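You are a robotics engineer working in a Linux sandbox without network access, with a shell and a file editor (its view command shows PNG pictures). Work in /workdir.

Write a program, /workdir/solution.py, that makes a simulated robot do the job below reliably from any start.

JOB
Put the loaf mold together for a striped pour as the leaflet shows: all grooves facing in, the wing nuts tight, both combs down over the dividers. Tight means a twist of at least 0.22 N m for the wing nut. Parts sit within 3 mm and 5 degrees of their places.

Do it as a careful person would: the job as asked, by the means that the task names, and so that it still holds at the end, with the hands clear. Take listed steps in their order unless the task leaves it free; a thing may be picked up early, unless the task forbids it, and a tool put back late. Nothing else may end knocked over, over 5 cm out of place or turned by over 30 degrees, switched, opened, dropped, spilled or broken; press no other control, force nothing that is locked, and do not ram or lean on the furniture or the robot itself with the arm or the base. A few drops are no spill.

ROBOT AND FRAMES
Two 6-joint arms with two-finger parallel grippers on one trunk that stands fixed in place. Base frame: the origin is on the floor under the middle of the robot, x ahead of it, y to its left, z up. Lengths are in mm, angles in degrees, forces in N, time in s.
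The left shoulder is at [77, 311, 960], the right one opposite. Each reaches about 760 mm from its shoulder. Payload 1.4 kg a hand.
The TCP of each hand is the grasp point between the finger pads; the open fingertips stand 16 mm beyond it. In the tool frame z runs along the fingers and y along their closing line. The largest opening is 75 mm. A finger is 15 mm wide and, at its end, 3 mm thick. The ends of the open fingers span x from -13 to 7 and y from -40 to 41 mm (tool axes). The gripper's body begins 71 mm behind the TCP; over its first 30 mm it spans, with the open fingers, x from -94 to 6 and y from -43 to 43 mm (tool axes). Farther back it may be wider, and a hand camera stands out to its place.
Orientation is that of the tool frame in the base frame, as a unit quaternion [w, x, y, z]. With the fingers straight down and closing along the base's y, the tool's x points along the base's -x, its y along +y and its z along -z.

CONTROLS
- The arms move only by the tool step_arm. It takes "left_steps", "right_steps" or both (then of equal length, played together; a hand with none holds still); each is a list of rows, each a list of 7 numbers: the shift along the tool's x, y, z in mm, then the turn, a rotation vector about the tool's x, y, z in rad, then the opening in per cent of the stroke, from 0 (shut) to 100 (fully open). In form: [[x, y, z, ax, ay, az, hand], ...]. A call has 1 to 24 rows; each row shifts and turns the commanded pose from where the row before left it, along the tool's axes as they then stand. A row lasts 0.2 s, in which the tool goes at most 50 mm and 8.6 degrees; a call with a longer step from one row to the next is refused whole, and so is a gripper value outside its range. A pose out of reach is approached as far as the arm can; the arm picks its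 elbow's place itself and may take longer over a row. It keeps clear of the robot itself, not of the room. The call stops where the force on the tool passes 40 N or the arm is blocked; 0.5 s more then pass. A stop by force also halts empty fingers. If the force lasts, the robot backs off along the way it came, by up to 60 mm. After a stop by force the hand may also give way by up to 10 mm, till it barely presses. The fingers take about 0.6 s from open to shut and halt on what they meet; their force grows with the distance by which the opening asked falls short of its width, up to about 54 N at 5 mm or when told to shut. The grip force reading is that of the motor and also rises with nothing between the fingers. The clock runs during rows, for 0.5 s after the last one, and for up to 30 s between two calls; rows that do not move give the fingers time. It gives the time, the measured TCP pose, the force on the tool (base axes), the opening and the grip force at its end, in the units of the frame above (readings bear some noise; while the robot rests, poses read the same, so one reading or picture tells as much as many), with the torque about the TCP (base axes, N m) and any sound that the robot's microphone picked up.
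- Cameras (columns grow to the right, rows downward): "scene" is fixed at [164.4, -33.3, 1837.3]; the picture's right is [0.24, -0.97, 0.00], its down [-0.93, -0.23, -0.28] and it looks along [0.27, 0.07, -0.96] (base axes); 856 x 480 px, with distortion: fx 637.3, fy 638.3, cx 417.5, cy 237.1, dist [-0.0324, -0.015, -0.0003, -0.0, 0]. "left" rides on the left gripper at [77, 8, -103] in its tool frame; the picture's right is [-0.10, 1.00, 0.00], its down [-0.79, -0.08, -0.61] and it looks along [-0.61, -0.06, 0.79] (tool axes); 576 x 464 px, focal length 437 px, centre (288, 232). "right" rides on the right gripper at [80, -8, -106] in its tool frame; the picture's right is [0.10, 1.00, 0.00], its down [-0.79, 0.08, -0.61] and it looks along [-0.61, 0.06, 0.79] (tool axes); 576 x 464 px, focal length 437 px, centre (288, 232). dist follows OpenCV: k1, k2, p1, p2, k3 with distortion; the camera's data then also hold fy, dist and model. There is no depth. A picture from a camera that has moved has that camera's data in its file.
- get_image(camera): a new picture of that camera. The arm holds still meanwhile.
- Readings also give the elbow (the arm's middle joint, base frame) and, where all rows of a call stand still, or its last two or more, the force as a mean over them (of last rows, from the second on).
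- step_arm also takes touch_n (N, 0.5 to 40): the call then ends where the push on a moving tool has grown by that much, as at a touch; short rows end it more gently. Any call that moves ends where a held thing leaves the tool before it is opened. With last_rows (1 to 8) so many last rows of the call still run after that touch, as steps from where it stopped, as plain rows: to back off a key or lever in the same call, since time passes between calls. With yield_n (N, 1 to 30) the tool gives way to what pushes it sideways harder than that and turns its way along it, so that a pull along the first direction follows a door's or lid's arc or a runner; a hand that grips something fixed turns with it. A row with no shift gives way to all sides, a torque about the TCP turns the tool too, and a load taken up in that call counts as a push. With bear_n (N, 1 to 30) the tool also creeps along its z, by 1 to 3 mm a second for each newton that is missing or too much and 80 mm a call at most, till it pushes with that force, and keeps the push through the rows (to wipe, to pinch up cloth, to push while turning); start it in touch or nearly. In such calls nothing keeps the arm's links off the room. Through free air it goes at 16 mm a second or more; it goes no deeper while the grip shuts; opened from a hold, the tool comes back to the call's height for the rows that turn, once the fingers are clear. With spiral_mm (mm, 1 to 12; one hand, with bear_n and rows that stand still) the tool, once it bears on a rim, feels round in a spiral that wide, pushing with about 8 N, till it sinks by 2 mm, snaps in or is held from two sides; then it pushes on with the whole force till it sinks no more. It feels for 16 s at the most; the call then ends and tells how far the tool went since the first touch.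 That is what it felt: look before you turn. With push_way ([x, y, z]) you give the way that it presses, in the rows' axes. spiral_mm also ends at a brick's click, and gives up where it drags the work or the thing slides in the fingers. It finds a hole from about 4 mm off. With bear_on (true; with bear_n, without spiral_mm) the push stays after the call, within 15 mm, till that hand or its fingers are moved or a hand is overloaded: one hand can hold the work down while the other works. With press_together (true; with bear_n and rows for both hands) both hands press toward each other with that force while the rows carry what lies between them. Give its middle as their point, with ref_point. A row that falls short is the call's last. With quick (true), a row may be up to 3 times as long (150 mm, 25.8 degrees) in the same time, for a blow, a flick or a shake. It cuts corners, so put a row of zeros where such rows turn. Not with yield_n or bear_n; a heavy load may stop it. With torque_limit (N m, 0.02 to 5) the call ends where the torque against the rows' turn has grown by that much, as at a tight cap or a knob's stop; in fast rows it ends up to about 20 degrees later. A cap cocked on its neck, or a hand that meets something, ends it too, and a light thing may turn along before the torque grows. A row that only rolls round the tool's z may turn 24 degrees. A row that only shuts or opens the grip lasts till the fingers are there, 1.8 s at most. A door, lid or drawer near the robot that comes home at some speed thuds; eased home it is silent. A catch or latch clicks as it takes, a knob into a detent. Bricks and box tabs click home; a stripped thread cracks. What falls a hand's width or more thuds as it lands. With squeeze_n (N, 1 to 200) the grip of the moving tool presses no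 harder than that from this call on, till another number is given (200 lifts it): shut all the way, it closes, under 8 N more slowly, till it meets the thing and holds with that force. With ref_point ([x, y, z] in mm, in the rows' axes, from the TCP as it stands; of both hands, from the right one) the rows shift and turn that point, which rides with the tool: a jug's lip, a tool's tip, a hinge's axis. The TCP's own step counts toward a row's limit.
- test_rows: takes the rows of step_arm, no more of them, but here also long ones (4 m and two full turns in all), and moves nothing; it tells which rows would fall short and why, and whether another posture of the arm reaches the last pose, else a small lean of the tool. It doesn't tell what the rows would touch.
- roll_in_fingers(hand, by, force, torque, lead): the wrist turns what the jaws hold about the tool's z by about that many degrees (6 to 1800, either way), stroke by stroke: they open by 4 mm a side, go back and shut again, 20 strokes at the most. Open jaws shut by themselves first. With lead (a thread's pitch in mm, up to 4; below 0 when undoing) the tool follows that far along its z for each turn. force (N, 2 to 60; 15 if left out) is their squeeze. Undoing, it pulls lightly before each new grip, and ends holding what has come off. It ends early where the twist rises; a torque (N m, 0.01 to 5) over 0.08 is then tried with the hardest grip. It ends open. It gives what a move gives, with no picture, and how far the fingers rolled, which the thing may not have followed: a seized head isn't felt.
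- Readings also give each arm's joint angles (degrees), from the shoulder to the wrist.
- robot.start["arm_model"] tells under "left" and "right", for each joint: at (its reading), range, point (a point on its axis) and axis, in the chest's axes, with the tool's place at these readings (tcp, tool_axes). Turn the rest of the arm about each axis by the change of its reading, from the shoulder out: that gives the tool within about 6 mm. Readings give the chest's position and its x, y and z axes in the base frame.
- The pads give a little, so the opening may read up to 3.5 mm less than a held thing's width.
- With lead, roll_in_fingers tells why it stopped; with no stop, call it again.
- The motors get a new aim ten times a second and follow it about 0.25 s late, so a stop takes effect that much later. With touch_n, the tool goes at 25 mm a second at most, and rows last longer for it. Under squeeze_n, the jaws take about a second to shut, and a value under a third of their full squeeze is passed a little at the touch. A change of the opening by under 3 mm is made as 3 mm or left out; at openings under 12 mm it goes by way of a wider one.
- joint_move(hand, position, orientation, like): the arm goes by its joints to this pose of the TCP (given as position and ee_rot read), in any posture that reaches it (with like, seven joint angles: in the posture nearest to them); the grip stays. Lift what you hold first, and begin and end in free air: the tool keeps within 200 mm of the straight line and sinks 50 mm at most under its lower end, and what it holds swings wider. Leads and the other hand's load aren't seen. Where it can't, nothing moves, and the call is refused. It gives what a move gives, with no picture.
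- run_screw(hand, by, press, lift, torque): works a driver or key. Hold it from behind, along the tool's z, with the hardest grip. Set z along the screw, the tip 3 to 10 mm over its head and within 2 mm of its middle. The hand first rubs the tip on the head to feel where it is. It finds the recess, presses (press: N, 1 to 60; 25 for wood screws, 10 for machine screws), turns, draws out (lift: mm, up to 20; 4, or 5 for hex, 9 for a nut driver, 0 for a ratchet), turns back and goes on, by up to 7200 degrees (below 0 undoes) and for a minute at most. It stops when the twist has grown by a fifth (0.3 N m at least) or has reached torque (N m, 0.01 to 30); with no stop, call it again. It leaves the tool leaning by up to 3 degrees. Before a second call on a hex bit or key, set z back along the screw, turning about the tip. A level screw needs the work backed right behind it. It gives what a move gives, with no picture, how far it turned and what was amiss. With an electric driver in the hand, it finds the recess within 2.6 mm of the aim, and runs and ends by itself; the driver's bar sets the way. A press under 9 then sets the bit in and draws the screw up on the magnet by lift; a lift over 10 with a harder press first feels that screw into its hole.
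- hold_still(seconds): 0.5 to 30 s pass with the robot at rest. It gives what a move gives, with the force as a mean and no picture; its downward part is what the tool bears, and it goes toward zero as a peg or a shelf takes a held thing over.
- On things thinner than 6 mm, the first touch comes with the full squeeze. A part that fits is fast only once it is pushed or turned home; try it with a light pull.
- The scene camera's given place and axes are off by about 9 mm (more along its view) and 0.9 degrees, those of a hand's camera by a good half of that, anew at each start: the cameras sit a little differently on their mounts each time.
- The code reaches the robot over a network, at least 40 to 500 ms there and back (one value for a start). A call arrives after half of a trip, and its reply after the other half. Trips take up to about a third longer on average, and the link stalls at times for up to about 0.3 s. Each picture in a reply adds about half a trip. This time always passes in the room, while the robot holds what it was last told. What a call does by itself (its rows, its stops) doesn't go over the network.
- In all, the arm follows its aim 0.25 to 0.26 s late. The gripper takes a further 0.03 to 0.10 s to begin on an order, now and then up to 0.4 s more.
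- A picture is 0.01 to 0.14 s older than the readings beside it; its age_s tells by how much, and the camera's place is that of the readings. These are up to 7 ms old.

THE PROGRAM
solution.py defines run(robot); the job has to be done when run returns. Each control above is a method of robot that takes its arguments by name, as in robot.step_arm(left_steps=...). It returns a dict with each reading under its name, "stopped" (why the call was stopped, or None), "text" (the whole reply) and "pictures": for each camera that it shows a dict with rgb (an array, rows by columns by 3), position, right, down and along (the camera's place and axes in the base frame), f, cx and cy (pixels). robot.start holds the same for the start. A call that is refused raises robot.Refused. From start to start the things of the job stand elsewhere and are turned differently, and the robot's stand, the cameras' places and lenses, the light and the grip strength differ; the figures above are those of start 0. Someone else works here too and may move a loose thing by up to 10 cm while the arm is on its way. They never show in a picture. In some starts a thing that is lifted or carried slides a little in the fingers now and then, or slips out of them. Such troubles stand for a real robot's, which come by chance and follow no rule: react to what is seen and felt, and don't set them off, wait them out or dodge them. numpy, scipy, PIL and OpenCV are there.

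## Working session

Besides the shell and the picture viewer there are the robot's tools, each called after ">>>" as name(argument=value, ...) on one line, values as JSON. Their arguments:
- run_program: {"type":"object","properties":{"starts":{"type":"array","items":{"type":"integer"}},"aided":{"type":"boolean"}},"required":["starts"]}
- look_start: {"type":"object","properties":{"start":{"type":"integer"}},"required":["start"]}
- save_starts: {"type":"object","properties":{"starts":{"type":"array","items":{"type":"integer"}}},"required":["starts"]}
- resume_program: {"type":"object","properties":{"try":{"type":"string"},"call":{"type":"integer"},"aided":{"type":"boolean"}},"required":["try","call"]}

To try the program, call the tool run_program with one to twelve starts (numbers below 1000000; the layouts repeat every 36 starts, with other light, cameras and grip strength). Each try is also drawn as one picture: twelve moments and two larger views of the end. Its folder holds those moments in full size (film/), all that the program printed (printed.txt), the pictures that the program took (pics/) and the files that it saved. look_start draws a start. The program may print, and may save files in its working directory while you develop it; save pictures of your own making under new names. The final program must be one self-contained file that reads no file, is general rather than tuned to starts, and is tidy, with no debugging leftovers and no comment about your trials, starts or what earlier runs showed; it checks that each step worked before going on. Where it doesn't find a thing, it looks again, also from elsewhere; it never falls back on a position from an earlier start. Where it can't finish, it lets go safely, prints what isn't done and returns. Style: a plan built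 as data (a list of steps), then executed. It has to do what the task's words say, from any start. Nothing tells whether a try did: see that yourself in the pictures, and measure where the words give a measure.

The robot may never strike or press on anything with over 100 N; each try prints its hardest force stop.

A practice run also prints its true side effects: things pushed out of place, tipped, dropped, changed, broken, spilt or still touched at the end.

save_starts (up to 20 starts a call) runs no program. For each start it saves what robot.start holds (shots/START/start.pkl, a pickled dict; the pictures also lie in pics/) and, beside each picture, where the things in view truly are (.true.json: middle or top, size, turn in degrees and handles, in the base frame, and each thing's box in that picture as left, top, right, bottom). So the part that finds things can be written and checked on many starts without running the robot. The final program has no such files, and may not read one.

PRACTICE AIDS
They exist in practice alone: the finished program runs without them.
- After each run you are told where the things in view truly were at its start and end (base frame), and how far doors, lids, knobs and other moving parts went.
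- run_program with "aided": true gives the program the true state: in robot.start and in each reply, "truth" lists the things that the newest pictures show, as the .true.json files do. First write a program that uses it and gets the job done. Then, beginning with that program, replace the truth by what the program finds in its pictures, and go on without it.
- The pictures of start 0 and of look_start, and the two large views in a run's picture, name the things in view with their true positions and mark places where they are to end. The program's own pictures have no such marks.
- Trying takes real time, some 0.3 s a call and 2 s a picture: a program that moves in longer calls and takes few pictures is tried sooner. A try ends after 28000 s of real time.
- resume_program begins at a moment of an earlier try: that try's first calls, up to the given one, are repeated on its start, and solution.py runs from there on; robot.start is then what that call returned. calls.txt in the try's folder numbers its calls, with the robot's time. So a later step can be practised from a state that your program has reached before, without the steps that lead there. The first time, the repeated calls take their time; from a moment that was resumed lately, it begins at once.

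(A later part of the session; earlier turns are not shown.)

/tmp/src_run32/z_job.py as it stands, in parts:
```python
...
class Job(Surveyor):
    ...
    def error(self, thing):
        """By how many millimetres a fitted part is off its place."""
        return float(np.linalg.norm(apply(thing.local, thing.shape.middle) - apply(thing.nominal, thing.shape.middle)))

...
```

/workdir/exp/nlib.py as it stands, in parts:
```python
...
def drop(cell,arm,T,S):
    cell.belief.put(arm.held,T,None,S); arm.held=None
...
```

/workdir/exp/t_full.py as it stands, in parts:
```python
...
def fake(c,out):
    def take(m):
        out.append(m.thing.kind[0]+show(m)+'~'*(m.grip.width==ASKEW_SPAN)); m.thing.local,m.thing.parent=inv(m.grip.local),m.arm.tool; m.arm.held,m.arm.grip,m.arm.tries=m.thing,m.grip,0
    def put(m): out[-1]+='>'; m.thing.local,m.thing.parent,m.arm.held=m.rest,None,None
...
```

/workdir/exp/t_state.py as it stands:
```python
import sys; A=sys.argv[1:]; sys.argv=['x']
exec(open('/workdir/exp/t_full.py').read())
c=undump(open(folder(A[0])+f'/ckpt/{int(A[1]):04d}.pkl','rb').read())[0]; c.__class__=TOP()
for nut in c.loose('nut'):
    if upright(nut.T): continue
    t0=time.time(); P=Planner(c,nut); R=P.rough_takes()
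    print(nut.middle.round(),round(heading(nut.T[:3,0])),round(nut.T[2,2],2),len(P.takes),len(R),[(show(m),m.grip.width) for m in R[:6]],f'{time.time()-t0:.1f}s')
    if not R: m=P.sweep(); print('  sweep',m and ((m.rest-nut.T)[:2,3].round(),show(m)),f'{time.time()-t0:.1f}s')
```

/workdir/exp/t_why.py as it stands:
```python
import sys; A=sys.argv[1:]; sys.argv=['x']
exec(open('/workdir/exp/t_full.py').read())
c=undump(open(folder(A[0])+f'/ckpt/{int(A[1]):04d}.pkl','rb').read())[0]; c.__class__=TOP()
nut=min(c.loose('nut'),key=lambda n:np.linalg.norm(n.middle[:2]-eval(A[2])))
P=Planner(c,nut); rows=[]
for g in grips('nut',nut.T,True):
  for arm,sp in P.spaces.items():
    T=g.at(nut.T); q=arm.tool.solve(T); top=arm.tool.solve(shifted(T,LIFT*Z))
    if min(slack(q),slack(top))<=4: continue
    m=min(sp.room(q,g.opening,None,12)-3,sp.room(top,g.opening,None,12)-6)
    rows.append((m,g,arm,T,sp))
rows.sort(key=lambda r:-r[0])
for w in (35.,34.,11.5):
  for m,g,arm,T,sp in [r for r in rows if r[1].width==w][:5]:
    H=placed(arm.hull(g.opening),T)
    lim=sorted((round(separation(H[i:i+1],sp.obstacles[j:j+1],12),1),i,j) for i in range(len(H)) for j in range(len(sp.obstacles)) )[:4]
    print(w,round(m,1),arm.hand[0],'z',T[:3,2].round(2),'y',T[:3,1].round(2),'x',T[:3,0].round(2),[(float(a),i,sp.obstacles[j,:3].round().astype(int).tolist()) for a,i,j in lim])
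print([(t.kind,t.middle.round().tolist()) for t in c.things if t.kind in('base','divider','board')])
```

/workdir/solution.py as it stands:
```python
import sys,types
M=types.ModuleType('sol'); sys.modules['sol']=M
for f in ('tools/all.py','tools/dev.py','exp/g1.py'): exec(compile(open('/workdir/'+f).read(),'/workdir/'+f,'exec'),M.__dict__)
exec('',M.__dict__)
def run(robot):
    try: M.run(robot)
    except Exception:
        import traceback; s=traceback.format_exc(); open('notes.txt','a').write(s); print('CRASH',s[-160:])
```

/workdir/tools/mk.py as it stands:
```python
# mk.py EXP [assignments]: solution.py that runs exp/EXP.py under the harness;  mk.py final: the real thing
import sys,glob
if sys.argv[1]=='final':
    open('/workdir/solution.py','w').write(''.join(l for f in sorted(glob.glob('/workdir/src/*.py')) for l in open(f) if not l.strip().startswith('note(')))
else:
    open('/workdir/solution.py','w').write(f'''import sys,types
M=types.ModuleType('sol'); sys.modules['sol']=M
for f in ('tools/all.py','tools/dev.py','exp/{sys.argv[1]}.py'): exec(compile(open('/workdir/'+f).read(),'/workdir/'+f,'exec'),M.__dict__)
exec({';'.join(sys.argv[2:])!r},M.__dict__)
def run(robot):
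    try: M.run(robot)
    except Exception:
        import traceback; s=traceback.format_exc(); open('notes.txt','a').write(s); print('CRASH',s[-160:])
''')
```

```bash
cd /workdir && pkill -f t_full; sed -i "s/'~'\*(m.grip.width==ASKEW_SPAN)/'~'*int(m.grip.width==ASKEW_SPAN)/" exp/t_full.py
export OMP_NUM_THREADS=1 OPENBLAS_NUM_THREADS=1
(python exp/t_full.py '[17,9,20,8,25,24,33,0,30,34,2]' '(-15,5)' > /tmp/o1.txt 2>&1 &) ; timeout 560 python exp/t_full.py '[33,0,3,4,13,15,14,28]' '(15,-8)' > /tmp/o2.txt 2>&1; cut -c1-330 /tmp/o1.txt /tmp/o2.txt
```

```text
33 [410.   2.] 3 nr41(19)~> nr32(13)> nr14(12)> nr36(15)> nr7(11)> nr20(15)> nr24(16)> | | | wl28(5)! wl35(7)H(8)! pl32(5)! pl28(11)> pl8(4)! nr4(4)! nr16(5)! nr0(4)! nr32(7)! dr20(4)! dr24(6)! dr24(6)! cr20(6)! cr24(6)! 30s
0 [370.  63.] 2 nr14(12)> nr20(13)> nr7(11)> nr24(13)> nr14(11)> nr24(13)> | | DRAWd[-74.   0.] DRAWd[-74.   0.] nr36(17)> nr28(14)> | wl16(4)! wl16(4)! pl16(4)! pl20(10)> pl8(3)! nr4(4)! nr12(5)! nr12(4)! nr32(7)! dr20(4)! dr24(6)! dr20(6)! cr20(6)! cr24(6)! 40s
3 [380.   8.] 0 nr41(18)~> nr16(13)> nr0(11)> nr36(14)> nr20(16)> nr36(14)> | | | wl12(3)! wl20(5)! pl4(9)> pl4(4)! pl28(5)! nr4(4)! nr4(4)! nr28(5)! nr0(4)! dr16(4)! dr16(5)! dr16(6)! cr20(6)! cr16(5)! 26s
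4 [400.  25.] 4 nr29(18)> nr28(14)> nr12(13)> nr44(14)> nr21(11)> nr48(15)> nr7(12)> nr28(14)> | | | wl24(5)! wl28(6)H(9)! pl28(5)! pl28(11)> pl4(4)! nr4(4)! nr20(5)! nr4(4)! nr32(6)! dr24(5)! dr28(6)! dr24(6)! cr24(6)! cr24(6)! 27s
13 [380.  -9.] 0 nr16(12)> nr40(15)> nr44(14)> nr28(13)> | | | wl12(15)> wl0(5)! wl28(6)H(18)> wr8(7)! pl20(9)> pl8(3)! pl32(5)! nr12(4)! nr16(4)! nr24(5)! ? dr16(4)! dr16(5)! dr20(6)! cr20(6)! cr20(5)! 23s
15 [410.  -6.] 3 nr28(14)> nr21(11)> nr52(14)> nr7(11)> nr48(15)> nr29(20)> nr44(15)> | | | wl32(5)! wl28(5)! pl12(9)> pl8(4)! pl40(6)! nr4(4)! nr4(4)! nr32(6)! nr4(4)! dr24(5)! dr20(6)! dr24(6)! cr24(6)! cr24(6)! 19s
14 [410.  -8.] 3 nl7(11)> nl24(14)> nl24(14)> nr44(15)> nr28(15)> | | | wl20(4)! wl28(5)! pl12(9)> pl8(4)! pl40(6)! nl4(4)! nr4(4)! nl16(5)! nr8(4)! dr24(5)! dr20(6)! dr24(6)! cr24(6)! cr24(6)! 13s
28 [380. -34.] 1 nr20(14)> nr28(15)> nr32(14)> nl14(11)> nl24(14)> | | | wl12(4)! wl24(15)> wl20(5)! pl8(9)> pl4(4)! pl44(7)! nl4(4)! nr4(4)! nr12(5)! nr8(4)! dr16(4)! dr16(5)! dr16(5)! cr16(5)! cr16(5)! 20s
```

```bash
cd /workdir && sleep 420; cut -c1-400 /tmp/o1.txt; pgrep -f t_full
```

```text
17 [360. -16.] 0 nl41(15)> nl24(13)> nr0(10)> nr20(13)> | | DRAWd[74.  1.] DRAWd[74.  1.] DRAWd[74.  1.] | wl12(4)! wl16(4)! pl8(8)> pl8(3)! pl0(10)> pl28(5)! nl4(4)! nr4(4)! FAIL no nut can be taken hold of [array([ 175., -264.,  748.]), array([ 181., -109.,  748.])] FAIL no nut can be taken hold of [array([ 175., -264.,  748.]), array([ 181., -109.,  748.])] dr12(4)! dr8(5)! dr16(5)! cr16(5)! cr
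9 [350. 122.] 0 nr35(14)> nr28(12)> nr7(11)> nr44(14)> nl23(15)> nl24(14)> | | DRAWd[74.  0.] DRAWd[74.  0.] DRAWd[74.  0.] SWEEP[ 182. -143.][13. 52.]r43(16) nl33(18)> nl24(13)> | wl8(10)> wl4(4)! wl8(4)! pl0(8)> pl4(3)! pl12(3)! nl4(4)! nr8(5)! nl16(5)! nr8(4)! dr28(5)! dr24(6)! dr32(7)! cr32(8)! cr20(6)! 121s
20 [360. -24.] 0 nr16(12)> nr10(13)> nr36(13)> nr16(13)> | | DRAWd[74.  0.] nr29(21)~> nr16(13)> | wl20(5)! wl12(3)! pl36(6)! pl0(9)> pl8(3)! nr4(4)! nr8(4)! nr12(4)! nr24(5)! dr12(3)! dr12(5)! dr8(5)! cr12(5)! cr16(5)! 44s
8 [370.   0.] 0 nr16(13)> nr14(11)> nr32(13)> nr21(15)> nr40(14)> nr20(13)> | | | wl12(3)! wl16(4)! pl8(9)> pl8(3)! pl0(9)> pl28(5)! nr0(4)! nr4(4)! nr24(5)! nr0(4)! dr12(4)! dr8(5)! dr16(5)! cr16(5)! cr16(5)! 17s
25 [350.  -6.] 0 nr21(14)> nr32(13)> nr21(11)> nr40(14)> nr16(12)> nr16(16)> | | | wl16(4)! wl8(3)! pl28(5)! pl0(8)> pl8(3)! nr8(4)! nr8(4)! nr0(4)! nr24(5)! dr12(3)! dr12(5)! dr8(5)! cr12(5)! cr16(5)! 39s
24 [372. 139.] 0 nl25(17)~> nl16(13)> nr7(11)> nr24(13)> nl28(14)> nr7(11)> nr28(13)> | | | wl8(3)! wl12(4)! pl4(8)> pl8(3)! pl12(3)! nl0(4)! nl16(5)! nr4(12)> nl32(6)! nr12(4)! dl16(4)! dl24(6)! dr36(7)! cr4(11)> cl20(5)! cr24(6)! 40s
33 [380.  14.] 1 nr41(18)~> nr36(13)> nr14(12)> nr32(15)> nr16(14)> nr24(17)> | | | wl20(4)! wl14(6)H(7)! pl24(5)! pl24(10)> pl4(4)! nr4(4)! nr4(4)! nr8(4)! nr28(7)! dr20(4)! dr20(6)! dr20(6)! cr16(5)! cr20(6)! 29s
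0 [350. 106.] 0 nr14(12)> nr16(13)> nr0(11)> nr16(12)> nr14(11)> nr44(14)> | | DRAWd[-74.   0.] DRAWd[-74.   0.] nr30(16)> nr20(13)> | wl12(4)! wl16(4)! pl12(3)! pl16(9)> pl8(4)! nr8(4)! nr28(5)! nr4(4)! nr36(7)! dr24(4)! dr28(6)! dr24(6)! cr20(6)! cr32(8)! 38s
30 [350.  46.] 0 nr11(18)~> nr44(14)> nr7(11)> nr28(13)> nr16(13)> | | | wl8(3)! wl12(4)! pl8(8)> pl4(3)! pl8(4)! nr16(5)! nr8(4)! nr28(6)! ? dr16(4)! dr12(5)! dr16(5)! cr20(6)! cr16(5)! 18s
34 [350. 116.] 0 nl14(11)> nl24(12)> nr0(11)> nr24(13)> nr21(11)> nr20(13)> nl36(14)> | wr16(8)> | | wr20(4)! wl8(3)! pl4(8)> pl8(4)! pl12(4)! nl0(4)! nl4(4)! nr36(7)! nr20(4)! dr24(5)! dr24(6)! dr28(6)! cr32(8)! cr20(6)! 18s
2 [360. 145.] 0 nr16(13)> nl23(18)> nl20(15)> nr14(11)> nr24(13)> | | | wl4(4)! wl8(3)! pl4(8)> pl8(3)! pl12(3)! nl0(4)! nr24(5)! nr12(12)> nl28(5)! ? dl16(4)! dl24(6)! dl36(7)! cr40(10)! cr24(6)! 31s
```

```bash
cd /workdir
python tools/mk.py j1
```

```text
(no output)
```

>>> run_program(starts=[125,128,132,133,134,135,136,138,140,141,142,144])

```text
start 125: the program ran to its end; ended at 2336 s after 1206 calls; force stops 0; side effects: none; picture: runs/034_start125/film.png
truly, at the start (base frame, mm): mold base middle [413.0, -24.0, 789.0], turned -96.0 degrees; long wall middle [482.0, 480.0, 775.0], turned 152.0 degrees; grooved end plate middle [444.0, 220.0, 783.0], turned -94.0 degrees; long wall middle [384.0, 297.0, 783.0], turned -4.0 degrees; grooved end plate middle [314.0, 228.0, 783.0], turned -94.0 degrees; divider middle [401.0, -213.0, 790.0], turned 1.0 degrees; divider middle [401.0, -253.0, 790.0], turned 1.0 degrees; divider middle [402.0, -293.0, 790.0], turned 1.0 degrees; spacer comb middle [417.0, -349.0, 767.0], turned -89.0 degrees; spacer comb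 middle [418.0, -394.0, 767.0], turned -89.0 degrees; wing nut middle [190.0, -269.0, 747.0], turned -93.0 degrees; wing nut middle [233.0, 24.0, 747.0], turned -138.0 degrees; wing nut middle [196.0, -114.0, 747.0], turned 142.0 degrees; wing nut middle [309.0, -427.0, 755.0], turned -89.0 degrees; mold divider board middle [377.0, -310.0, 754.0], turned -89.0 degrees; mold wall board middle [382.0, 269.0, 750.0], turned -94.0 degrees
truly, at the end (base frame, mm): mold base middle [357.0, -21.0, 789.0], turned -90.0 degrees; long wall middle [296.0, -21.0, 796.0], turned 90.0 degrees; grooved end plate middle [358.0, -128.0, 796.0], turned -90.0 degrees; long wall middle [418.0, -21.0, 796.0], turned -90.0 degrees; grooved end plate middle [357.0, 87.0, 796.0], turned 90.0 degrees; divider middle [333.0, -20.0, 803.0], turned 90.0 degrees; divider middle [383.0, -21.0, 803.0], turned 90.0 degrees; divider middle [358.0, -20.0, 803.0], turned 90.0 degrees; spacer comb middle [357.0, -54.0, 842.0], turned -90.0 degrees; spacer comb middle [357.0, 13.0, 842.0], turned -90.0 degrees; wing nut middle [418.0, -99.0, 840.0], turned -70.0 degrees; wing nut middle [418.0, 57.0, 840.0], turned 172.0 degrees; wing nut middle [296.0, -99.0, 840.0], turned 141.0 degrees; wing nut middle [296.0, 57.0, 840.0], turned 148.0 degrees; mold divider board middle [377.0, -310.0, 754.0], turned -89.0 degrees; mold wall board middle [382.0, 269.0, 750.0], turned -94.0 degrees

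start 128: the program ran to its end; ended at 2058 s after 1012 calls; force stops 0; side effects: none; picture: runs/034_start128/film.png
truly, at the start (base frame, mm): mold base middle [368.0, -28.0, 789.0], turned 39.0 degrees; long wall middle [411.0, 364.0, 783.0], turned -175.0 degrees; grooved end plate middle [445.0, 240.0, 783.0], turned -86.0 degrees; long wall middle [375.0, 309.0, 783.0], turned 4.0 degrees; grooved end plate middle [315.0, 232.0, 783.0], turned -86.0 degrees; divider middle [406.0, -263.0, 790.0], turned 0.0 degrees; divider middle [406.0, -303.0, 790.0], turned 0.0 degrees; divider middle [406.0, -343.0, 790.0], turned 0.0 degrees; spacer comb middle [421.0, -400.0, 767.0], turned -90.0 degrees; spacer comb middle [421.0, -445.0, 767.0], turned -90.0 degrees; wing nut middle [295.0, -412.0, 755.0], turned 13.0 degrees; wing nut middle [297.0, -472.0, 754.0], turned 163.0 degrees; wing nut middle [223.0, -322.0, 746.0], turned 3.0 degrees; wing nut middle [379.0, -521.0, 747.0], turned -35.0 degrees; mold wall board middle [377.0, 281.0, 750.0], turned -86.0 degrees; mold divider board middle [381.0, -360.0, 754.0], turned -90.0 degrees
truly, at the end (base frame, mm): mold base middle [357.0, -27.0, 789.0], turned 88.0 degrees; long wall middle [297.0, -25.0, 796.0], turned 88.0 degrees; grooved end plate middle [354.0, -134.0, 796.0], turned -92.0 degrees; long wall middle [418.0, -29.0, 796.0], turned -92.0 degrees; grooved end plate middle [361.0, 79.0, 796.0], turned 88.0 degrees; divider middle [406.0, -263.0, 790.0], turned 0.0 degrees; divider middle [467.0, -303.0, 790.0], turned 0.0 degrees; divider middle [481.0, -342.0, 790.0], turned 0.0 degrees; spacer comb middle [421.0, -445.0, 767.0], turned -90.0 degrees; wing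 nut middle [416.0, -107.0, 840.0], turned -35.0 degrees; wing nut middle [223.0, -322.0, 746.0], turned 3.0 degrees; wing nut middle [294.0, -103.0, 840.0], turned 147.0 degrees; mold divider board middle [381.0, -360.0, 754.0], turned -90.0 degrees; mold wall board middle [377.0, 281.0, 750.0], turned -86.0 degrees; loaf mold leaflet middle [661.0, -91.0, 873.0], turned -96.0 degrees
STOPPED at start wing nut 4 no nut can be taken hold of

start 132: the program ran to its end; ended at 3078 s after 1759 calls; force stops 0; side effects: none; picture: runs/034_start132/film.png
truly, at the start (base frame, mm): mold base middle [387.0, 134.0, 789.0], turned -91.0 degrees; long wall middle [358.0, 586.0, 783.0], turned 180.0 degrees; grooved end plate middle [451.0, 427.0, 783.0], turned -88.0 degrees; long wall middle [429.0, 490.0, 783.0], turned -7.0 degrees; grooved end plate middle [321.0, 423.0, 783.0], turned -88.0 degrees; divider middle [406.0, -63.0, 790.0], turned 0.0 degrees; divider middle [406.0, -103.0, 790.0], turned 0.0 degrees; divider middle [406.0, -143.0, 790.0], turned 0.0 degrees; spacer comb middle [421.0, -200.0, 767.0], turned -90.0 degrees; spacer comb middle [421.0, -245.0, 767.0], turned -90.0 degrees; wing nut middle [225.0, 111.0, 747.0], turned 177.0 degrees; wing nut middle [446.0, -320.0, 747.0], turned 125.0 degrees; wing nut middle [256.0, 56.0, 747.0], turned -171.0 degrees; wing nut middle [288.0, -327.0, 747.0], turned -67.0 degrees; mold divider board middle [381.0, -160.0, 754.0], turned -90.0 degrees; mold wall board middle [384.0, 470.0, 750.0], turned -88.0 degrees
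truly, at the end (base frame, mm): mold base middle [387.0, 134.0, 789.0], turned -91.0 degrees; long wall middle [326.0, 136.0, 796.0], turned 89.0 degrees; grooved end plate middle [389.0, 241.0, 796.0], turned 89.0 degrees; long wall middle [448.0, 133.0, 796.0], turned -91.0 degrees; grooved end plate middle [385.0, 27.0, 796.0], turned -91.0 degrees; divider middle [412.0, 133.0, 803.0], turned -91.0 degrees; divider middle [387.0, 133.0, 803.0], turned -91.0 degrees; divider middle [362.0, 135.0, 803.0], turned 89.0 degrees; spacer comb middle [388.0, 167.0, 842.0], turned 89.0 degrees; spacer comb middle [387.0, 102.0, 842.0], turned -91.0 degrees; wing nut middle [447.0, 55.0, 840.0], turned 142.0 degrees; wing nut middle [449.0, 211.0, 840.0], turned 8.0 degrees; wing nut middle [327.0, 213.0, 840.0], turned 145.0 degrees; wing nut middle [325.0, 57.0, 840.0], turned -37.0 degrees; mold wall board middle [384.0, 470.0, 750.0], turned -88.0 degrees; mold divider board middle [381.0, -160.0, 754.0], turned -90.0 degrees

start 133: the program ran to its end; ended at 2802 s after 1711 calls; force stops 0; side effects: none; picture: runs/034_start133/film.png
truly, at the start (base frame, mm): mold base middle [366.0, -38.0, 789.0], turned 6.0 degrees; long wall middle [324.0, 413.0, 775.0], turned 177.0 degrees; grooved end plate middle [447.0, 220.0, 783.0], turned -92.0 degrees; long wall middle [384.0, 295.0, 783.0], turned -2.0 degrees; grooved end plate middle [317.0, 224.0, 783.0], turned -92.0 degrees; divider middle [406.0, -213.0, 790.0], turned 0.0 degrees; divider middle [406.0, -253.0, 790.0], turned 0.0 degrees; divider middle [406.0, -293.0, 790.0], turned 0.0 degrees; spacer comb middle [421.0, -350.0, 767.0], turned -90.0 degrees; spacer comb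 middle [421.0, -395.0, 767.0], turned -90.0 degrees; wing nut middle [226.0, -382.0, 747.0], turned -70.0 degrees; wing nut middle [390.0, -454.0, 747.0], turned -50.0 degrees; wing nut middle [218.0, -467.0, 747.0], turned 62.0 degrees; wing nut middle [318.0, -478.0, 747.0], turned -127.0 degrees; mold wall board middle [383.0, 267.0, 750.0], turned -92.0 degrees; mold divider board middle [381.0, -310.0, 754.0], turned -90.0 degrees
truly, at the end (base frame, mm): mold base middle [343.0, -18.0, 789.0], turned 78.0 degrees; long wall middle [283.0, -5.0, 796.0], turned 78.0 degrees; grooved end plate middle [321.0, -122.0, 796.0], turned -102.0 degrees; long wall middle [403.0, -30.0, 796.0], turned -102.0 degrees; grooved end plate middle [365.0, 87.0, 796.0], turned 78.0 degrees; divider middle [367.0, -22.0, 803.0], turned 78.0 degrees; divider middle [319.0, -13.0, 803.0], turned 78.0 degrees; divider middle [343.0, -17.0, 803.0], turned 78.0 degrees; spacer comb middle [350.0, 14.0, 842.0], turned -102.0 degrees; spacer comb middle [337.0, -51.0, 842.0], turned -102.0 degrees; wing nut middle [418.0, 46.0, 840.0], turned 85.0 degrees; wing nut middle [387.0, -107.0, 840.0], turned 53.0 degrees; wing nut middle [268.0, -82.0, 840.0], turned 57.0 degrees; wing nut middle [299.0, 71.0, 840.0], turned -162.0 degrees; mold divider board middle [381.0, -310.0, 754.0], turned -90.0 degrees; mold wall board middle [383.0, 267.0, 750.0], turned -92.0 degrees

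start 134: the program ran to its end; ended at 2326 s after 1241 calls; force stops 0; side effects: none; picture: runs/034_start134/film.png
truly, at the start (base frame, mm): mold base middle [581.0, -12.0, 789.0], turned 88.0 degrees; long wall middle [559.0, 440.0, 780.0], turned -163.0 degrees; grooved end plate middle [596.0, 245.0, 783.0], turned -90.0 degrees; long wall middle [552.0, 323.0, 783.0], turned -4.0 degrees; grooved end plate middle [466.0, 245.0, 783.0], turned -90.0 degrees; divider middle [556.0, -213.0, 790.0], turned 0.0 degrees; divider middle [556.0, -253.0, 790.0], turned 0.0 degrees; divider middle [556.0, -293.0, 790.0], turned 0.0 degrees; spacer comb middle [571.0, -350.0, 767.0], turned -90.0 degrees; spacer comb middle [571.0, -395.0, 767.0], turned -90.0 degrees; wing nut middle [400.0, -167.0, 747.0], turned -168.0 degrees; wing nut middle [402.0, -66.0, 747.0], turned 172.0 degrees; wing nut middle [403.0, -493.0, 747.0], turned -169.0 degrees; wing nut middle [396.0, -272.0, 755.0], turned -141.0 degrees; mold wall board middle [531.0, 290.0, 750.0], turned -90.0 degrees
truly, at the end (base frame, mm): mold base middle [404.0, 12.0, 789.0], turned 90.0 degrees; long wall middle [343.0, 11.0, 796.0], turned 90.0 degrees; grooved end plate middle [403.0, 119.0, 796.0], turned 90.0 degrees; long wall middle [465.0, 12.0, 796.0], turned -90.0 degrees; grooved end plate middle [404.0, -96.0, 796.0], turned -90.0 degrees; divider middle [379.0, 12.0, 803.0], turned 90.0 degrees; divider middle [429.0, 12.0, 803.0], turned 90.0 degrees; divider middle [404.0, 12.0, 803.0], turned 90.0 degrees; spacer comb middle [404.0, -22.0, 842.0], turned -89.0 degrees; spacer comb middle [404.0, 45.0, 842.0], turned -90.0 degrees; wing nut middle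 [343.0, -67.0, 840.0], turned 148.0 degrees; wing nut middle [342.0, 89.0, 840.0], turned -35.0 degrees; wing nut middle [465.0, -66.0, 840.0], turned -164.0 degrees; wing nut middle [464.0, 90.0, 840.0], turned 48.0 degrees; mold divider board middle [531.0, -310.0, 754.0], turned -90.0 degrees; mold wall board middle [531.0, 290.0, 750.0], turned -90.0 degrees

start 135: the program ran to its end; ended at 2167 s after 1361 calls; force stops 0; side effects: none; picture: runs/034_start135/film.png
truly, at the start (base frame, mm): mold base middle [464.0, 43.0, 789.0], turned 94.0 degrees; long wall middle [454.0, 530.0, 780.0], turned -57.0 degrees; grooved end plate middle [493.0, 310.0, 783.0], turned -86.0 degrees; long wall middle [423.0, 378.0, 783.0], turned 4.0 degrees; grooved end plate middle [363.0, 301.0, 783.0], turned -86.0 degrees; divider middle [456.0, -163.0, 790.0], turned 0.0 degrees; divider middle [456.0, -203.0, 790.0], turned 0.0 degrees; divider middle [456.0, -243.0, 790.0], turned 0.0 degrees; spacer comb middle [471.0, -300.0, 767.0], turned -90.0 degrees; spacer comb middle [471.0, -345.0, 767.0], turned -90.0 degrees; wing nut middle [257.0, 67.0, 747.0], turned 55.0 degrees; wing nut middle [338.0, -108.0, 747.0], turned 70.0 degrees; wing nut middle [265.0, -321.0, 747.0], turned 115.0 degrees; wing nut middle [263.0, -411.0, 747.0], turned -115.0 degrees; mold divider board middle [431.0, -260.0, 754.0], turned -90.0 degrees; mold wall board middle [425.0, 351.0, 750.0], turned -86.0 degrees
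truly, at the end (base frame, mm): mold base middle [347.0, 36.0, 789.0], turned 87.0 degrees; long wall middle [285.0, 40.0, 796.0], turned 87.0 degrees; grooved end plate middle [352.0, 143.0, 796.0], turned 86.0 degrees; long wall middle [407.0, 32.0, 796.0], turned -93.0 degrees; grooved end plate middle [341.0, -71.0, 796.0], turned -93.0 degrees; divider middle [321.0, 38.0, 803.0], turned 87.0 degrees; divider middle [371.0, 36.0, 803.0], turned 87.0 degrees; divider middle [346.0, 36.0, 803.0], turned 87.0 degrees; spacer comb middle [344.0, 3.0, 842.0], turned -93.0 degrees; spacer comb middle [347.0, 69.0, 842.0], turned -93.0 degrees; wing nut middle [403.0, -45.0, 840.0], turned 144.0 degrees; wing nut middle [290.0, 117.0, 840.0], turned -153.0 degrees; wing nut middle [412.0, 110.0, 840.0], turned 78.0 degrees; wing nut middle [281.0, -38.0, 840.0], turned -47.0 degrees; mold wall board middle [425.0, 351.0, 750.0], turned -86.0 degrees; mold divider board middle [431.0, -260.0, 754.0], turned -90.0 degrees

start 136: the program ran to its end; ended at 3114 s after 1598 calls; force stops 0; side effects: none; picture: runs/034_start136/film.png
truly, at the start (base frame, mm): mold base middle [482.0, 30.0, 789.0], turned -6.0 degrees; long wall middle [547.0, 393.0, 783.0], turned -170.0 degrees; grooved end plate middle [544.0, 231.0, 783.0], turned -93.0 degrees; long wall middle [427.0, 302.0, 783.0], turned 163.0 degrees; grooved end plate middle [414.0, 238.0, 783.0], turned -93.0 degrees; divider middle [506.0, -213.0, 790.0], turned 0.0 degrees; divider middle [506.0, -253.0, 790.0], turned 0.0 degrees; divider middle [506.0, -293.0, 790.0], turned 0.0 degrees; spacer comb middle [521.0, -350.0, 767.0], turned -90.0 degrees; spacer comb middle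 [521.0, -395.0, 767.0], turned -90.0 degrees; wing nut middle [302.0, 83.0, 747.0], turned 22.0 degrees; wing nut middle [431.0, -462.0, 747.0], turned -12.0 degrees; wing nut middle [556.0, -466.0, 747.0], turned -135.0 degrees; wing nut middle [295.0, -92.0, 747.0], turned -100.0 degrees; mold wall board middle [481.0, 279.0, 750.0], turned -93.0 degrees; mold divider board middle [481.0, -310.0, 754.0], turned -90.0 degrees
truly, at the end (base frame, mm): mold base middle [373.0, -20.0, 789.0], turned -80.0 degrees; long wall middle [433.0, -9.0, 796.0], turned -79.0 degrees; grooved end plate middle [391.0, -126.0, 796.0], turned -79.0 degrees; long wall middle [312.0, -32.0, 796.0], turned 100.0 degrees; grooved end plate middle [353.0, 85.0, 796.0], turned 101.0 degrees; divider middle [509.0, -200.0, 790.0], turned -2.0 degrees; divider middle [443.0, -207.0, 790.0], turned -2.0 degrees; divider middle [372.0, -20.0, 803.0], turned 100.0 degrees; spacer comb middle [520.0, -317.0, 752.0], turned 85.0 degrees; spacer comb middle [518.0, -365.0, 752.0], turned 85.0 degrees; wing nut middle [299.0, 45.0, 840.0], turned -28.0 degrees; wing nut middle [419.0, 67.0, 840.0], turned 140.0 degrees; wing nut middle [327.0, -108.0, 840.0], turned 149.0 degrees; wing nut middle [447.0, -86.0, 840.0], turned 173.0 degrees; mold divider board middle [480.0, -296.0, 754.0], turned -92.0 degrees; mold wall board middle [481.0, 279.0, 750.0], turned -93.0 degrees
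STOPPED at fit divider 2 missed the grip on a divider

start 138: the program ran to its end; ended at 2297 s after 1279 calls; force stops 0; side effects: none; picture: runs/034_start138/film.png
truly, at the start (base frame, mm): mold base middle [360.0, 43.0, 789.0], turned -15.0 degrees; long wall middle [401.0, 529.0, 781.0], turned -129.0 degrees; grooved end plate middle [444.0, 318.0, 783.0], turned -89.0 degrees; long wall middle [378.0, 391.0, 783.0], turned 1.0 degrees; grooved end plate middle [314.0, 317.0, 783.0], turned -89.0 degrees; divider middle [406.0, -163.0, 790.0], turned 0.0 degrees; divider middle [406.0, -203.0, 790.0], turned 0.0 degrees; divider middle [406.0, -243.0, 790.0], turned 0.0 degrees; spacer comb middle [421.0, -300.0, 767.0], turned -90.0 degrees; spacer comb middle [421.0, -345.0, 767.0], turned -90.0 degrees; wing nut middle [284.0, -411.0, 747.0], turned -132.0 degrees; wing nut middle [354.0, -433.0, 747.0], turned 94.0 degrees; mold wall board middle [378.0, 363.0, 750.0], turned -89.0 degrees; mold divider board middle [381.0, -260.0, 754.0], turned -90.0 degrees
truly, at the end (base frame, mm): mold base middle [346.0, 37.0, 789.0], turned -85.0 degrees; long wall middle [285.0, 31.0, 796.0], turned 95.0 degrees; grooved end plate middle [357.0, -70.0, 796.0], turned -85.0 degrees; long wall middle [407.0, 43.0, 796.0], turned -85.0 degrees; grooved end plate middle [337.0, 144.0, 796.0], turned 95.0 degrees; divider middle [322.0, 35.0, 803.0], turned 95.0 degrees; divider middle [372.0, 38.0, 803.0], turned 95.0 degrees; divider middle [346.0, 38.0, 803.0], turned 95.0 degrees; spacer comb middle [350.0, 5.0, 842.0], turned -84.0 degrees; spacer comb middle [344.0, 70.0, 842.0], turned -84.0 degrees; wing nut middle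 [400.0, 120.0, 840.0], turned 138.0 degrees; wing nut middle [293.0, -46.0, 840.0], turned 133.0 degrees; wing nut middle [278.0, 109.0, 840.0], turned 136.0 degrees; wing nut middle [414.0, -35.0, 840.0], turned 152.0 degrees; mold wall board middle [378.0, 363.0, 750.0], turned -89.0 degrees; mold divider board middle [381.0, -260.0, 754.0], turned -90.0 degrees

start 140: the program ran to its end; ended at 2296 s after 1212 calls; force stops 0; side effects: none; picture: runs/034_start140/film.png
truly, at the start (base frame, mm): mold base middle [508.0, -34.0, 789.0], turned -91.0 degrees; long wall middle [385.0, 383.0, 781.0], turned -23.0 degrees; grooved end plate middle [496.0, 195.0, 783.0], turned -90.0 degrees; long wall middle [431.0, 268.0, 783.0], turned 0.0 degrees; grooved end plate middle [366.0, 195.0, 783.0], turned -90.0 degrees; divider middle [454.0, -266.0, 790.0], turned 0.0 degrees; divider middle [454.0, -306.0, 790.0], turned 0.0 degrees; divider middle [454.0, -346.0, 790.0], turned 0.0 degrees; spacer comb middle [469.0, -403.0, 767.0], turned -90.0 degrees; spacer comb middle [469.0, -448.0, 767.0], turned -90.0 degrees; wing nut middle [393.0, -225.0, 747.0], turned 66.0 degrees; wing nut middle [285.0, -133.0, 747.0], turned -8.0 degrees; wing nut middle [330.0, -193.0, 747.0], turned -31.0 degrees; mold divider board middle [429.0, -363.0, 754.0], turned -90.0 degrees; mold wall board middle [431.0, 240.0, 750.0], turned -90.0 degrees
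truly, at the end (base frame, mm): mold base middle [353.0, -45.0, 789.0], turned -86.0 degrees; long wall middle [413.0, -41.0, 796.0], turned -86.0 degrees; grooved end plate middle [346.0, 61.0, 796.0], turned 94.0 degrees; long wall middle [292.0, -49.0, 796.0], turned 94.0 degrees; grooved end plate middle [360.0, -152.0, 796.0], turned -86.0 degrees; divider middle [328.0, -47.0, 803.0], turned 94.0 degrees; divider middle [353.0, -45.0, 803.0], turned 94.0 degrees; divider middle [378.0, -43.0, 803.0], turned 94.0 degrees; spacer comb middle [355.0, -78.0, 842.0], turned -86.0 degrees; spacer comb middle [350.0, -12.0, 842.0], turned -86.0 degrees; wing nut middle [297.0, -127.0, 840.0], turned 150.0 degrees; wing nut middle [409.0, 36.0, 840.0], turned -153.0 degrees; wing nut middle [287.0, 29.0, 840.0], turned 153.0 degrees; wing nut middle [419.0, -119.0, 840.0], turned 148.0 degrees; mold divider board middle [429.0, -363.0, 754.0], turned -90.0 degrees; mold wall board middle [431.0, 240.0, 750.0], turned -90.0 degrees

start 141: the program ran to its end; ended at 2201 s after 1353 calls; force stops 0; side effects: none; picture: runs/034_start141/film.png
truly, at the start (base frame, mm): mold base middle [508.0, 33.0, 789.0], turned 78.0 degrees; long wall middle [582.0, 518.0, 751.0], turned 172.0 degrees; grooved end plate middle [598.0, 301.0, 783.0], turned -91.0 degrees; long wall middle [534.0, 375.0, 783.0], turned -1.0 degrees; grooved end plate middle [468.0, 303.0, 783.0], turned -91.0 degrees; divider middle [549.0, -172.0, 790.0], turned -1.0 degrees; divider middle [548.0, -212.0, 790.0], turned -1.0 degrees; divider middle [547.0, -252.0, 790.0], turned -1.0 degrees; spacer comb middle [560.0, -354.0, 767.0], turned -91.0 degrees; wing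 nut middle [657.0, -116.0, 747.0], turned -122.0 degrees; wing nut middle [465.0, -427.0, 747.0], turned 39.0 degrees; wing nut middle [539.0, -431.0, 747.0], turned -29.0 degrees; mold wall board middle [534.0, 347.0, 750.0], turned -91.0 degrees; mold divider board middle [522.0, -268.0, 754.0], turned -91.0 degrees
truly, at the end (base frame, mm): mold base middle [400.0, 19.0, 789.0], turned 91.0 degrees; long wall middle [339.0, 17.0, 796.0], turned 91.0 degrees; grooved end plate middle [399.0, 125.0, 796.0], turned 91.0 degrees; long wall middle [461.0, 19.0, 796.0], turned -89.0 degrees; grooved end plate middle [401.0, -89.0, 796.0], turned -89.0 degrees; divider middle [375.0, 19.0, 803.0], turned 91.0 degrees; divider middle [425.0, 20.0, 803.0], turned 91.0 degrees; divider middle [400.0, 19.0, 803.0], turned 91.0 degrees; spacer comb middle [402.0, -15.0, 842.0], turned -89.0 degrees; spacer comb middle [401.0, 52.0, 842.0], turned -89.0 degrees; wing nut middle [338.0, 96.0, 840.0], turned 153.0 degrees; wing nut middle [462.0, -59.0, 840.0], turned -14.0 degrees; wing nut middle [460.0, 97.0, 840.0], turned -77.0 degrees; mold divider board middle [522.0, -268.0, 754.0], turned -91.0 degrees; mold wall board middle [534.0, 347.0, 750.0], turned -91.0 degrees

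start 142: the program ran to its end; ended at 2558 s after 1345 calls; force stops 0; side effects: none; picture: runs/034_start142/film.png
truly, at the start (base frame, mm): mold base middle [462.0, 82.0, 789.0], turned -85.0 degrees; long wall middle [287.0, 128.0, 775.0], turned 93.0 degrees; grooved end plate middle [492.0, 403.0, 783.0], turned -79.0 degrees; long wall middle [414.0, 462.0, 783.0], turned 11.0 degrees; grooved end plate middle [365.0, 378.0, 783.0], turned -79.0 degrees; divider middle [472.0, -118.0, 790.0], turned -3.0 degrees; divider middle [470.0, -157.0, 790.0], turned -3.0 degrees; divider middle [468.0, -197.0, 790.0], turned -3.0 degrees; spacer comb middle [480.0, -255.0, 767.0], turned -93.0 degrees; spacer comb middle [478.0, -300.0, 767.0], turned -93.0 degrees; wing nut middle [302.0, -33.0, 747.0], turned 104.0 degrees; wing nut middle [242.0, -257.0, 747.0], turned -85.0 degrees; wing nut middle [319.0, -182.0, 755.0], turned -57.0 degrees; wing nut middle [250.0, -126.0, 747.0], turned 144.0 degrees; mold divider board middle [442.0, -213.0, 754.0], turned -93.0 degrees; mold wall board middle [420.0, 435.0, 750.0], turned -79.0 degrees
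truly, at the end (base frame, mm): mold base middle [347.0, 112.0, 789.0], turned -91.0 degrees; long wall middle [286.0, 112.0, 796.0], turned 89.0 degrees; grooved end plate middle [348.0, 219.0, 796.0], turned 90.0 degrees; long wall middle [408.0, 111.0, 796.0], turned -91.0 degrees; grooved end plate middle [346.0, 5.0, 796.0], turned -90.0 degrees; divider middle [322.0, 113.0, 803.0], turned 89.0 degrees; divider middle [372.0, 111.0, 803.0], turned 89.0 degrees; divider middle [348.0, 112.0, 803.0], turned 89.0 degrees; spacer comb middle [348.0, 144.0, 842.0], turned 89.0 degrees; spacer comb middle [348.0, 79.0, 842.0], turned -90.0 degrees; wing nut middle [409.0, 189.0, 840.0], turned 114.0 degrees; wing nut middle [407.0, 33.0, 840.0], turned 146.0 degrees; wing nut middle [285.0, 35.0, 840.0], turned 131.0 degrees; wing nut middle [287.0, 191.0, 840.0], turned -23.0 degrees; mold wall board middle [420.0, 435.0, 750.0], turned -79.0 degrees; mold divider board middle [442.0, -213.0, 754.0], turned -93.0 degrees

start 144: the program ran to its end; ended at 1917 s after 1101 calls; force stops 0; side effects: none; picture: runs/034_start144/film.png
truly, at the start (base frame, mm): mold base middle [456.0, 103.0, 789.0], turned 27.0 degrees; long wall middle [508.0, 485.0, 783.0], turned -177.0 degrees; grooved end plate middle [547.0, 346.0, 783.0], turned -91.0 degrees; long wall middle [484.0, 420.0, 783.0], turned -1.0 degrees; grooved end plate middle [417.0, 349.0, 783.0], turned -91.0 degrees; divider middle [506.0, -113.0, 790.0], turned 0.0 degrees; divider middle [506.0, -153.0, 790.0], turned 0.0 degrees; divider middle [506.0, -193.0, 790.0], turned 0.0 degrees; spacer comb middle [521.0, -250.0, 767.0], turned -90.0 degrees; spacer comb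 middle [521.0, -295.0, 767.0], turned -90.0 degrees; wing nut middle [496.0, -351.0, 747.0], turned 34.0 degrees; wing nut middle [321.0, -348.0, 747.0], turned 76.0 degrees; wing nut middle [642.0, -183.0, 747.0], turned -111.0 degrees; wing nut middle [324.0, -178.0, 747.0], turned 73.0 degrees; mold wall board middle [483.0, 392.0, 750.0], turned -91.0 degrees; mold divider board middle [481.0, -210.0, 754.0], turned -90.0 degrees
truly, at the end (base frame, mm): mold base middle [356.0, 105.0, 789.0], turned 81.0 degrees; long wall middle [296.0, 115.0, 796.0], turned 81.0 degrees; grooved end plate middle [372.0, 211.0, 796.0], turned 81.0 degrees; long wall middle [415.0, 96.0, 796.0], turned -99.0 degrees; grooved end plate middle [339.0, 0.0, 796.0], turned -99.0 degrees; divider middle [433.0, -113.0, 790.0], turned 0.0 degrees; divider middle [434.0, -153.0, 790.0], turned 0.0 degrees; divider middle [433.0, -193.0, 790.0], turned 0.0 degrees; spacer comb middle [448.0, -250.0, 767.0], turned -90.0 degrees; spacer comb middle [461.0, -296.0, 767.0], turned -90.0 degrees; wing nut middle [404.0, 18.0, 840.0], turned -173.0 degrees; wing nut middle [308.0, 191.0, 840.0], turned 126.0 degrees; wing nut middle [643.0, -177.0, 747.0], turned -114.0 degrees; wing nut middle [283.0, 37.0, 840.0], turned -152.0 degrees; mold divider board middle [481.0, -210.0, 754.0], turned -90.0 degrees; loaf mold leaflet middle [790.0, 142.0, 873.0], turned -79.0 degrees
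STOPPED at start wing nut 4 no nut can be taken hold of
```

```bash
cd /workdir
for s in 125 128 132 133 134 135 136 138 140 141 142 144; do echo $s $(grep -h REPORT runs/034_start$s/notes.txt | cut -c1-110) $(grep -c TROUBLE runs/034_start$s/notes.txt); done; tools/m 34_136 1150 1600 | grep -v -E "line up|RECOVER" | cut -c1-190 | head -90
```

```text
125 [72] REPORT [off 2] +leaflet[634. -39.] table 182.5,-637.5 2
128 [80] REPORT [off 8] +leaflet[633. -98.] table 177.5,-697.5 12
132 [56] REPORT [off 17] +leaflet[662. 164.] table 162.5,-492.5 10
133 [55] REPORT [off 1] +leaflet[660. -84.] table 182.5,-637.5 8
134 [66] REPORT [off 7] wall:2/6 +leaflet[833. -21.] table 332.5,-622.5 5
135 [77] REPORT [off 7] +nut[263. 71.] table 232.5,-587.5 5
136 [73] REPORT [off 21] table 262.5,-632.5 12
138 [56] REPORT [off 2] +nut[ 199. -115.] +leaflet[662. 115.] table 182.5,-592.5 1
140 [67] REPORT [off 16] wall:1/6 nut:1/31 +leaflet[728. -46.] table 227.5,-682.5 0
141 [75] REPORT [off 12] +leaflet[783. -14.] table 327.5,-597.5 1
142 [55] REPORT [off 7] +leaflet[726. 43.] table 237.5,-537.5 3
144 [91] REPORT [off 11] table 267.5,-532.5 11
[1150] wind -58.3 p[ 311. -103.2 850.2] F[0.4 0.1 0.2] gap 13.1 g 52.9 
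[1151] wind -61.4 p[ 311. -103.3 850.2] F[0.3 1.3 0.6] gap 13.1 g 52.9 
[1152] wind -65.2 p[ 311.2 -103.4 850.3] F[0.1 0.8 0.3] gap 13.1 g 52.7 
[1153] wind -68.9 p[ 311.1 -103.9 850.3] F[0.5 1.1 0.6] gap 13.1 g 53.1 
[1154] wind -72.5 p[ 310.9 -104.2 850.3] F[0.4 2.2 0.3] gap 13.1 g 53.3 
[1155] wind -76.0 p[ 310.9 -104.3 850.3] F[0.1 0.4 0.2] gap 13.1 g 53.2 
[1156] wind -80.2 p[ 310.6 -104.5 850.4] F[0.7 2. 0.1] gap 13.1 g 52.8 
[1157] wind -83.9 p[ 310.4 -104.7 850.3] F[0.5 2.4 0.2] gap 13.1 g 53.4 
[1158] wind -87.6 p[ 310.1 -104.8 850.4] F[ 1.3 1.3 -0.9] gap 13.1 g 53.6 
[1162] tight 0.1
[1162] STEP 16 fit divider 1 cpu 167
[1162] TAKE divider right [ 490.73 -285.74 790.45] lean 12 [-0. -0. -1.] 3.0
[1169] at grip [-0.69 1.05 -0.56 0.05 -0.11 0.04]
[1170] shut p[ 485.9 -284.1 825.6] F[-1. -1. 0.2] gap 2.2 g 53.4 
[1171] lifted p[ 485.4 -284.7 879.4] F[-2.7 0.6 -0.6] gap 2.2 g 53.5 
[1172] in hand [ 2.28 -0. 1.06 0.16 -1.73 -0.19]
[1172] INSERT divider 1
[1188] engage [-0.31 0.01 64.29 -0.03 0. 0.04] [-5.7 -5.71] p[355.1 -17.1 902.7] F[0.7 0.4 0.1] gap 2.2 g 52.5 
[1190] sunk [-0.43 -0.16 0.8 -0.04 0. -0.1 ] [0.8 0.79] p[354.8 -17.1 839.1] F[ 0.1 -0.2 3.5] gap 2.2 g 52.7 
[1190] centre [-1. 0.51 0. ]
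[1192] centre [-0.41 0.85 0. ]
[1194] centre [-0.09 0.53 0. ]
[1199] seated [-0.61 -0.02 0.44 0.13 0.04 -0.23]
[1199] STEP 17 fit divider 2 cpu 170
[1199] TAKE divider right [ 490.28 -245.61 790.68] lean 12 [-0. -0. -1.] 3.0
[1206] at grip [ 1.78 0.33 -0.11 0.03 -0.02 0.1 ]
[1207] shut p[ 483.6 -244.3 824.6] F[-0.2 0.3 1.6] gap 2.2 g 53.2 
[1208] lifted p[ 482.9 -245.5 878.4] F[ 0.1 -0.5 -0.2] gap 2.2 g 52.6 
[1209] in hand [-0.54 0. 1.31 0.17 -0.98 -0.25]
[1209] INSERT divider 2
[1210] TROUBLE lost sight of a divider
[1216] cover ['divider']
[1218] examine divider [ 385.13 -224.68 792. ]
[1220] examine divider [ 416.94 -223.02 792. ]
[1222] cover ['divider']
[1225] found divider [ 430.88 -216.48 787.53] 1 1.0 0.82 114 1
[1225] examine divider [ 430.88 -216.48 789.53]
[1227] dropped divider [ 425.4 -216.09 799.3 ]
[1227] examine divider [ 442.72 -118.54 792. ]
[1229] found divider [ 436.26 -197.16 798.88] 2 0.99 0.83 129 53
[1229] examine divider [ 436.26 -197.16 800.88]
[1232] dropped divider [ 436.29 -197.12 798.89]
[1232] found divider [347.82 -15.45 815.82] -79 1.0 0.98 43 4
[1232] examine divider [347.82 -15.45 817.82]
[1235] dropped divider [354.77 -12.95 803.8 ]
[1235] examine divider [ 442.72 -118.54 792. ]
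[1237] cover ['divider']
[1240] examine divider [307.69 -40.69 792. ]
[1242] examine divider [ 360.41 -199.55 792. ]
[1244] cover ['divider']
[1247] examine divider [307.69 -40.69 792. ]
[1249] cover ['divider']
[1251] cover ['divider']
[1253] cover ['divider']
[1255] cover ['divider']
[1257] cover ['divider']
[1259] examine divider [ 518.1 -220.1 792. ]
[1261] cover ['divider']
[1263] cover ['divider']
[1266] cover ['divider']
[1268] examine divider [ 491.06 -234.86 792. ]
[1271] found divider [ 435.61 -198.37 796.63] 0 1.0 0.82 143 13
[1271] examine divider [ 435.61 -198.37 798.63]
[1274] dropped divider [ 435.57 -198.41 796.71]
[1274] cover ['divider']
[1276] cover ['divider']
[1278] found divider [335.97 -16.49 820.52] -78 1.0 0.81 82 1
[1278] examine divider [335.97 -16.49 822.52]
[1280] dropped divider [335.96 -16.49 820.5 ]
[1280] cover ['divider']
[1282] cover ['divider']
[1284] cover ['divider']
[1286] cover ['divider']
[1288] cover ['divider']
[1290] cover ['divider']
[1292] cover ['divider']
[1294] cover ['divider']
[1296] cover ['divider']
[1298] cover ['divider']
[1300] found divider [ 430.35 -196.81 795.89] 2 1.0 0.84 92 22
[1300] examine divider [ 430.35 -196.81 797.89]
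[1302] dropped divider [ 430.38 -201.76 789.24]
[1302] cover ['divider']
[1304] cover ['divider']
[1306] cover ['divider']
[1308] cover ['divider']
[1310] cover ['divider']
[1312] cover ['divider']
[1314] TROUBLE cannot find every divider
[1318] cover ['divider']
```

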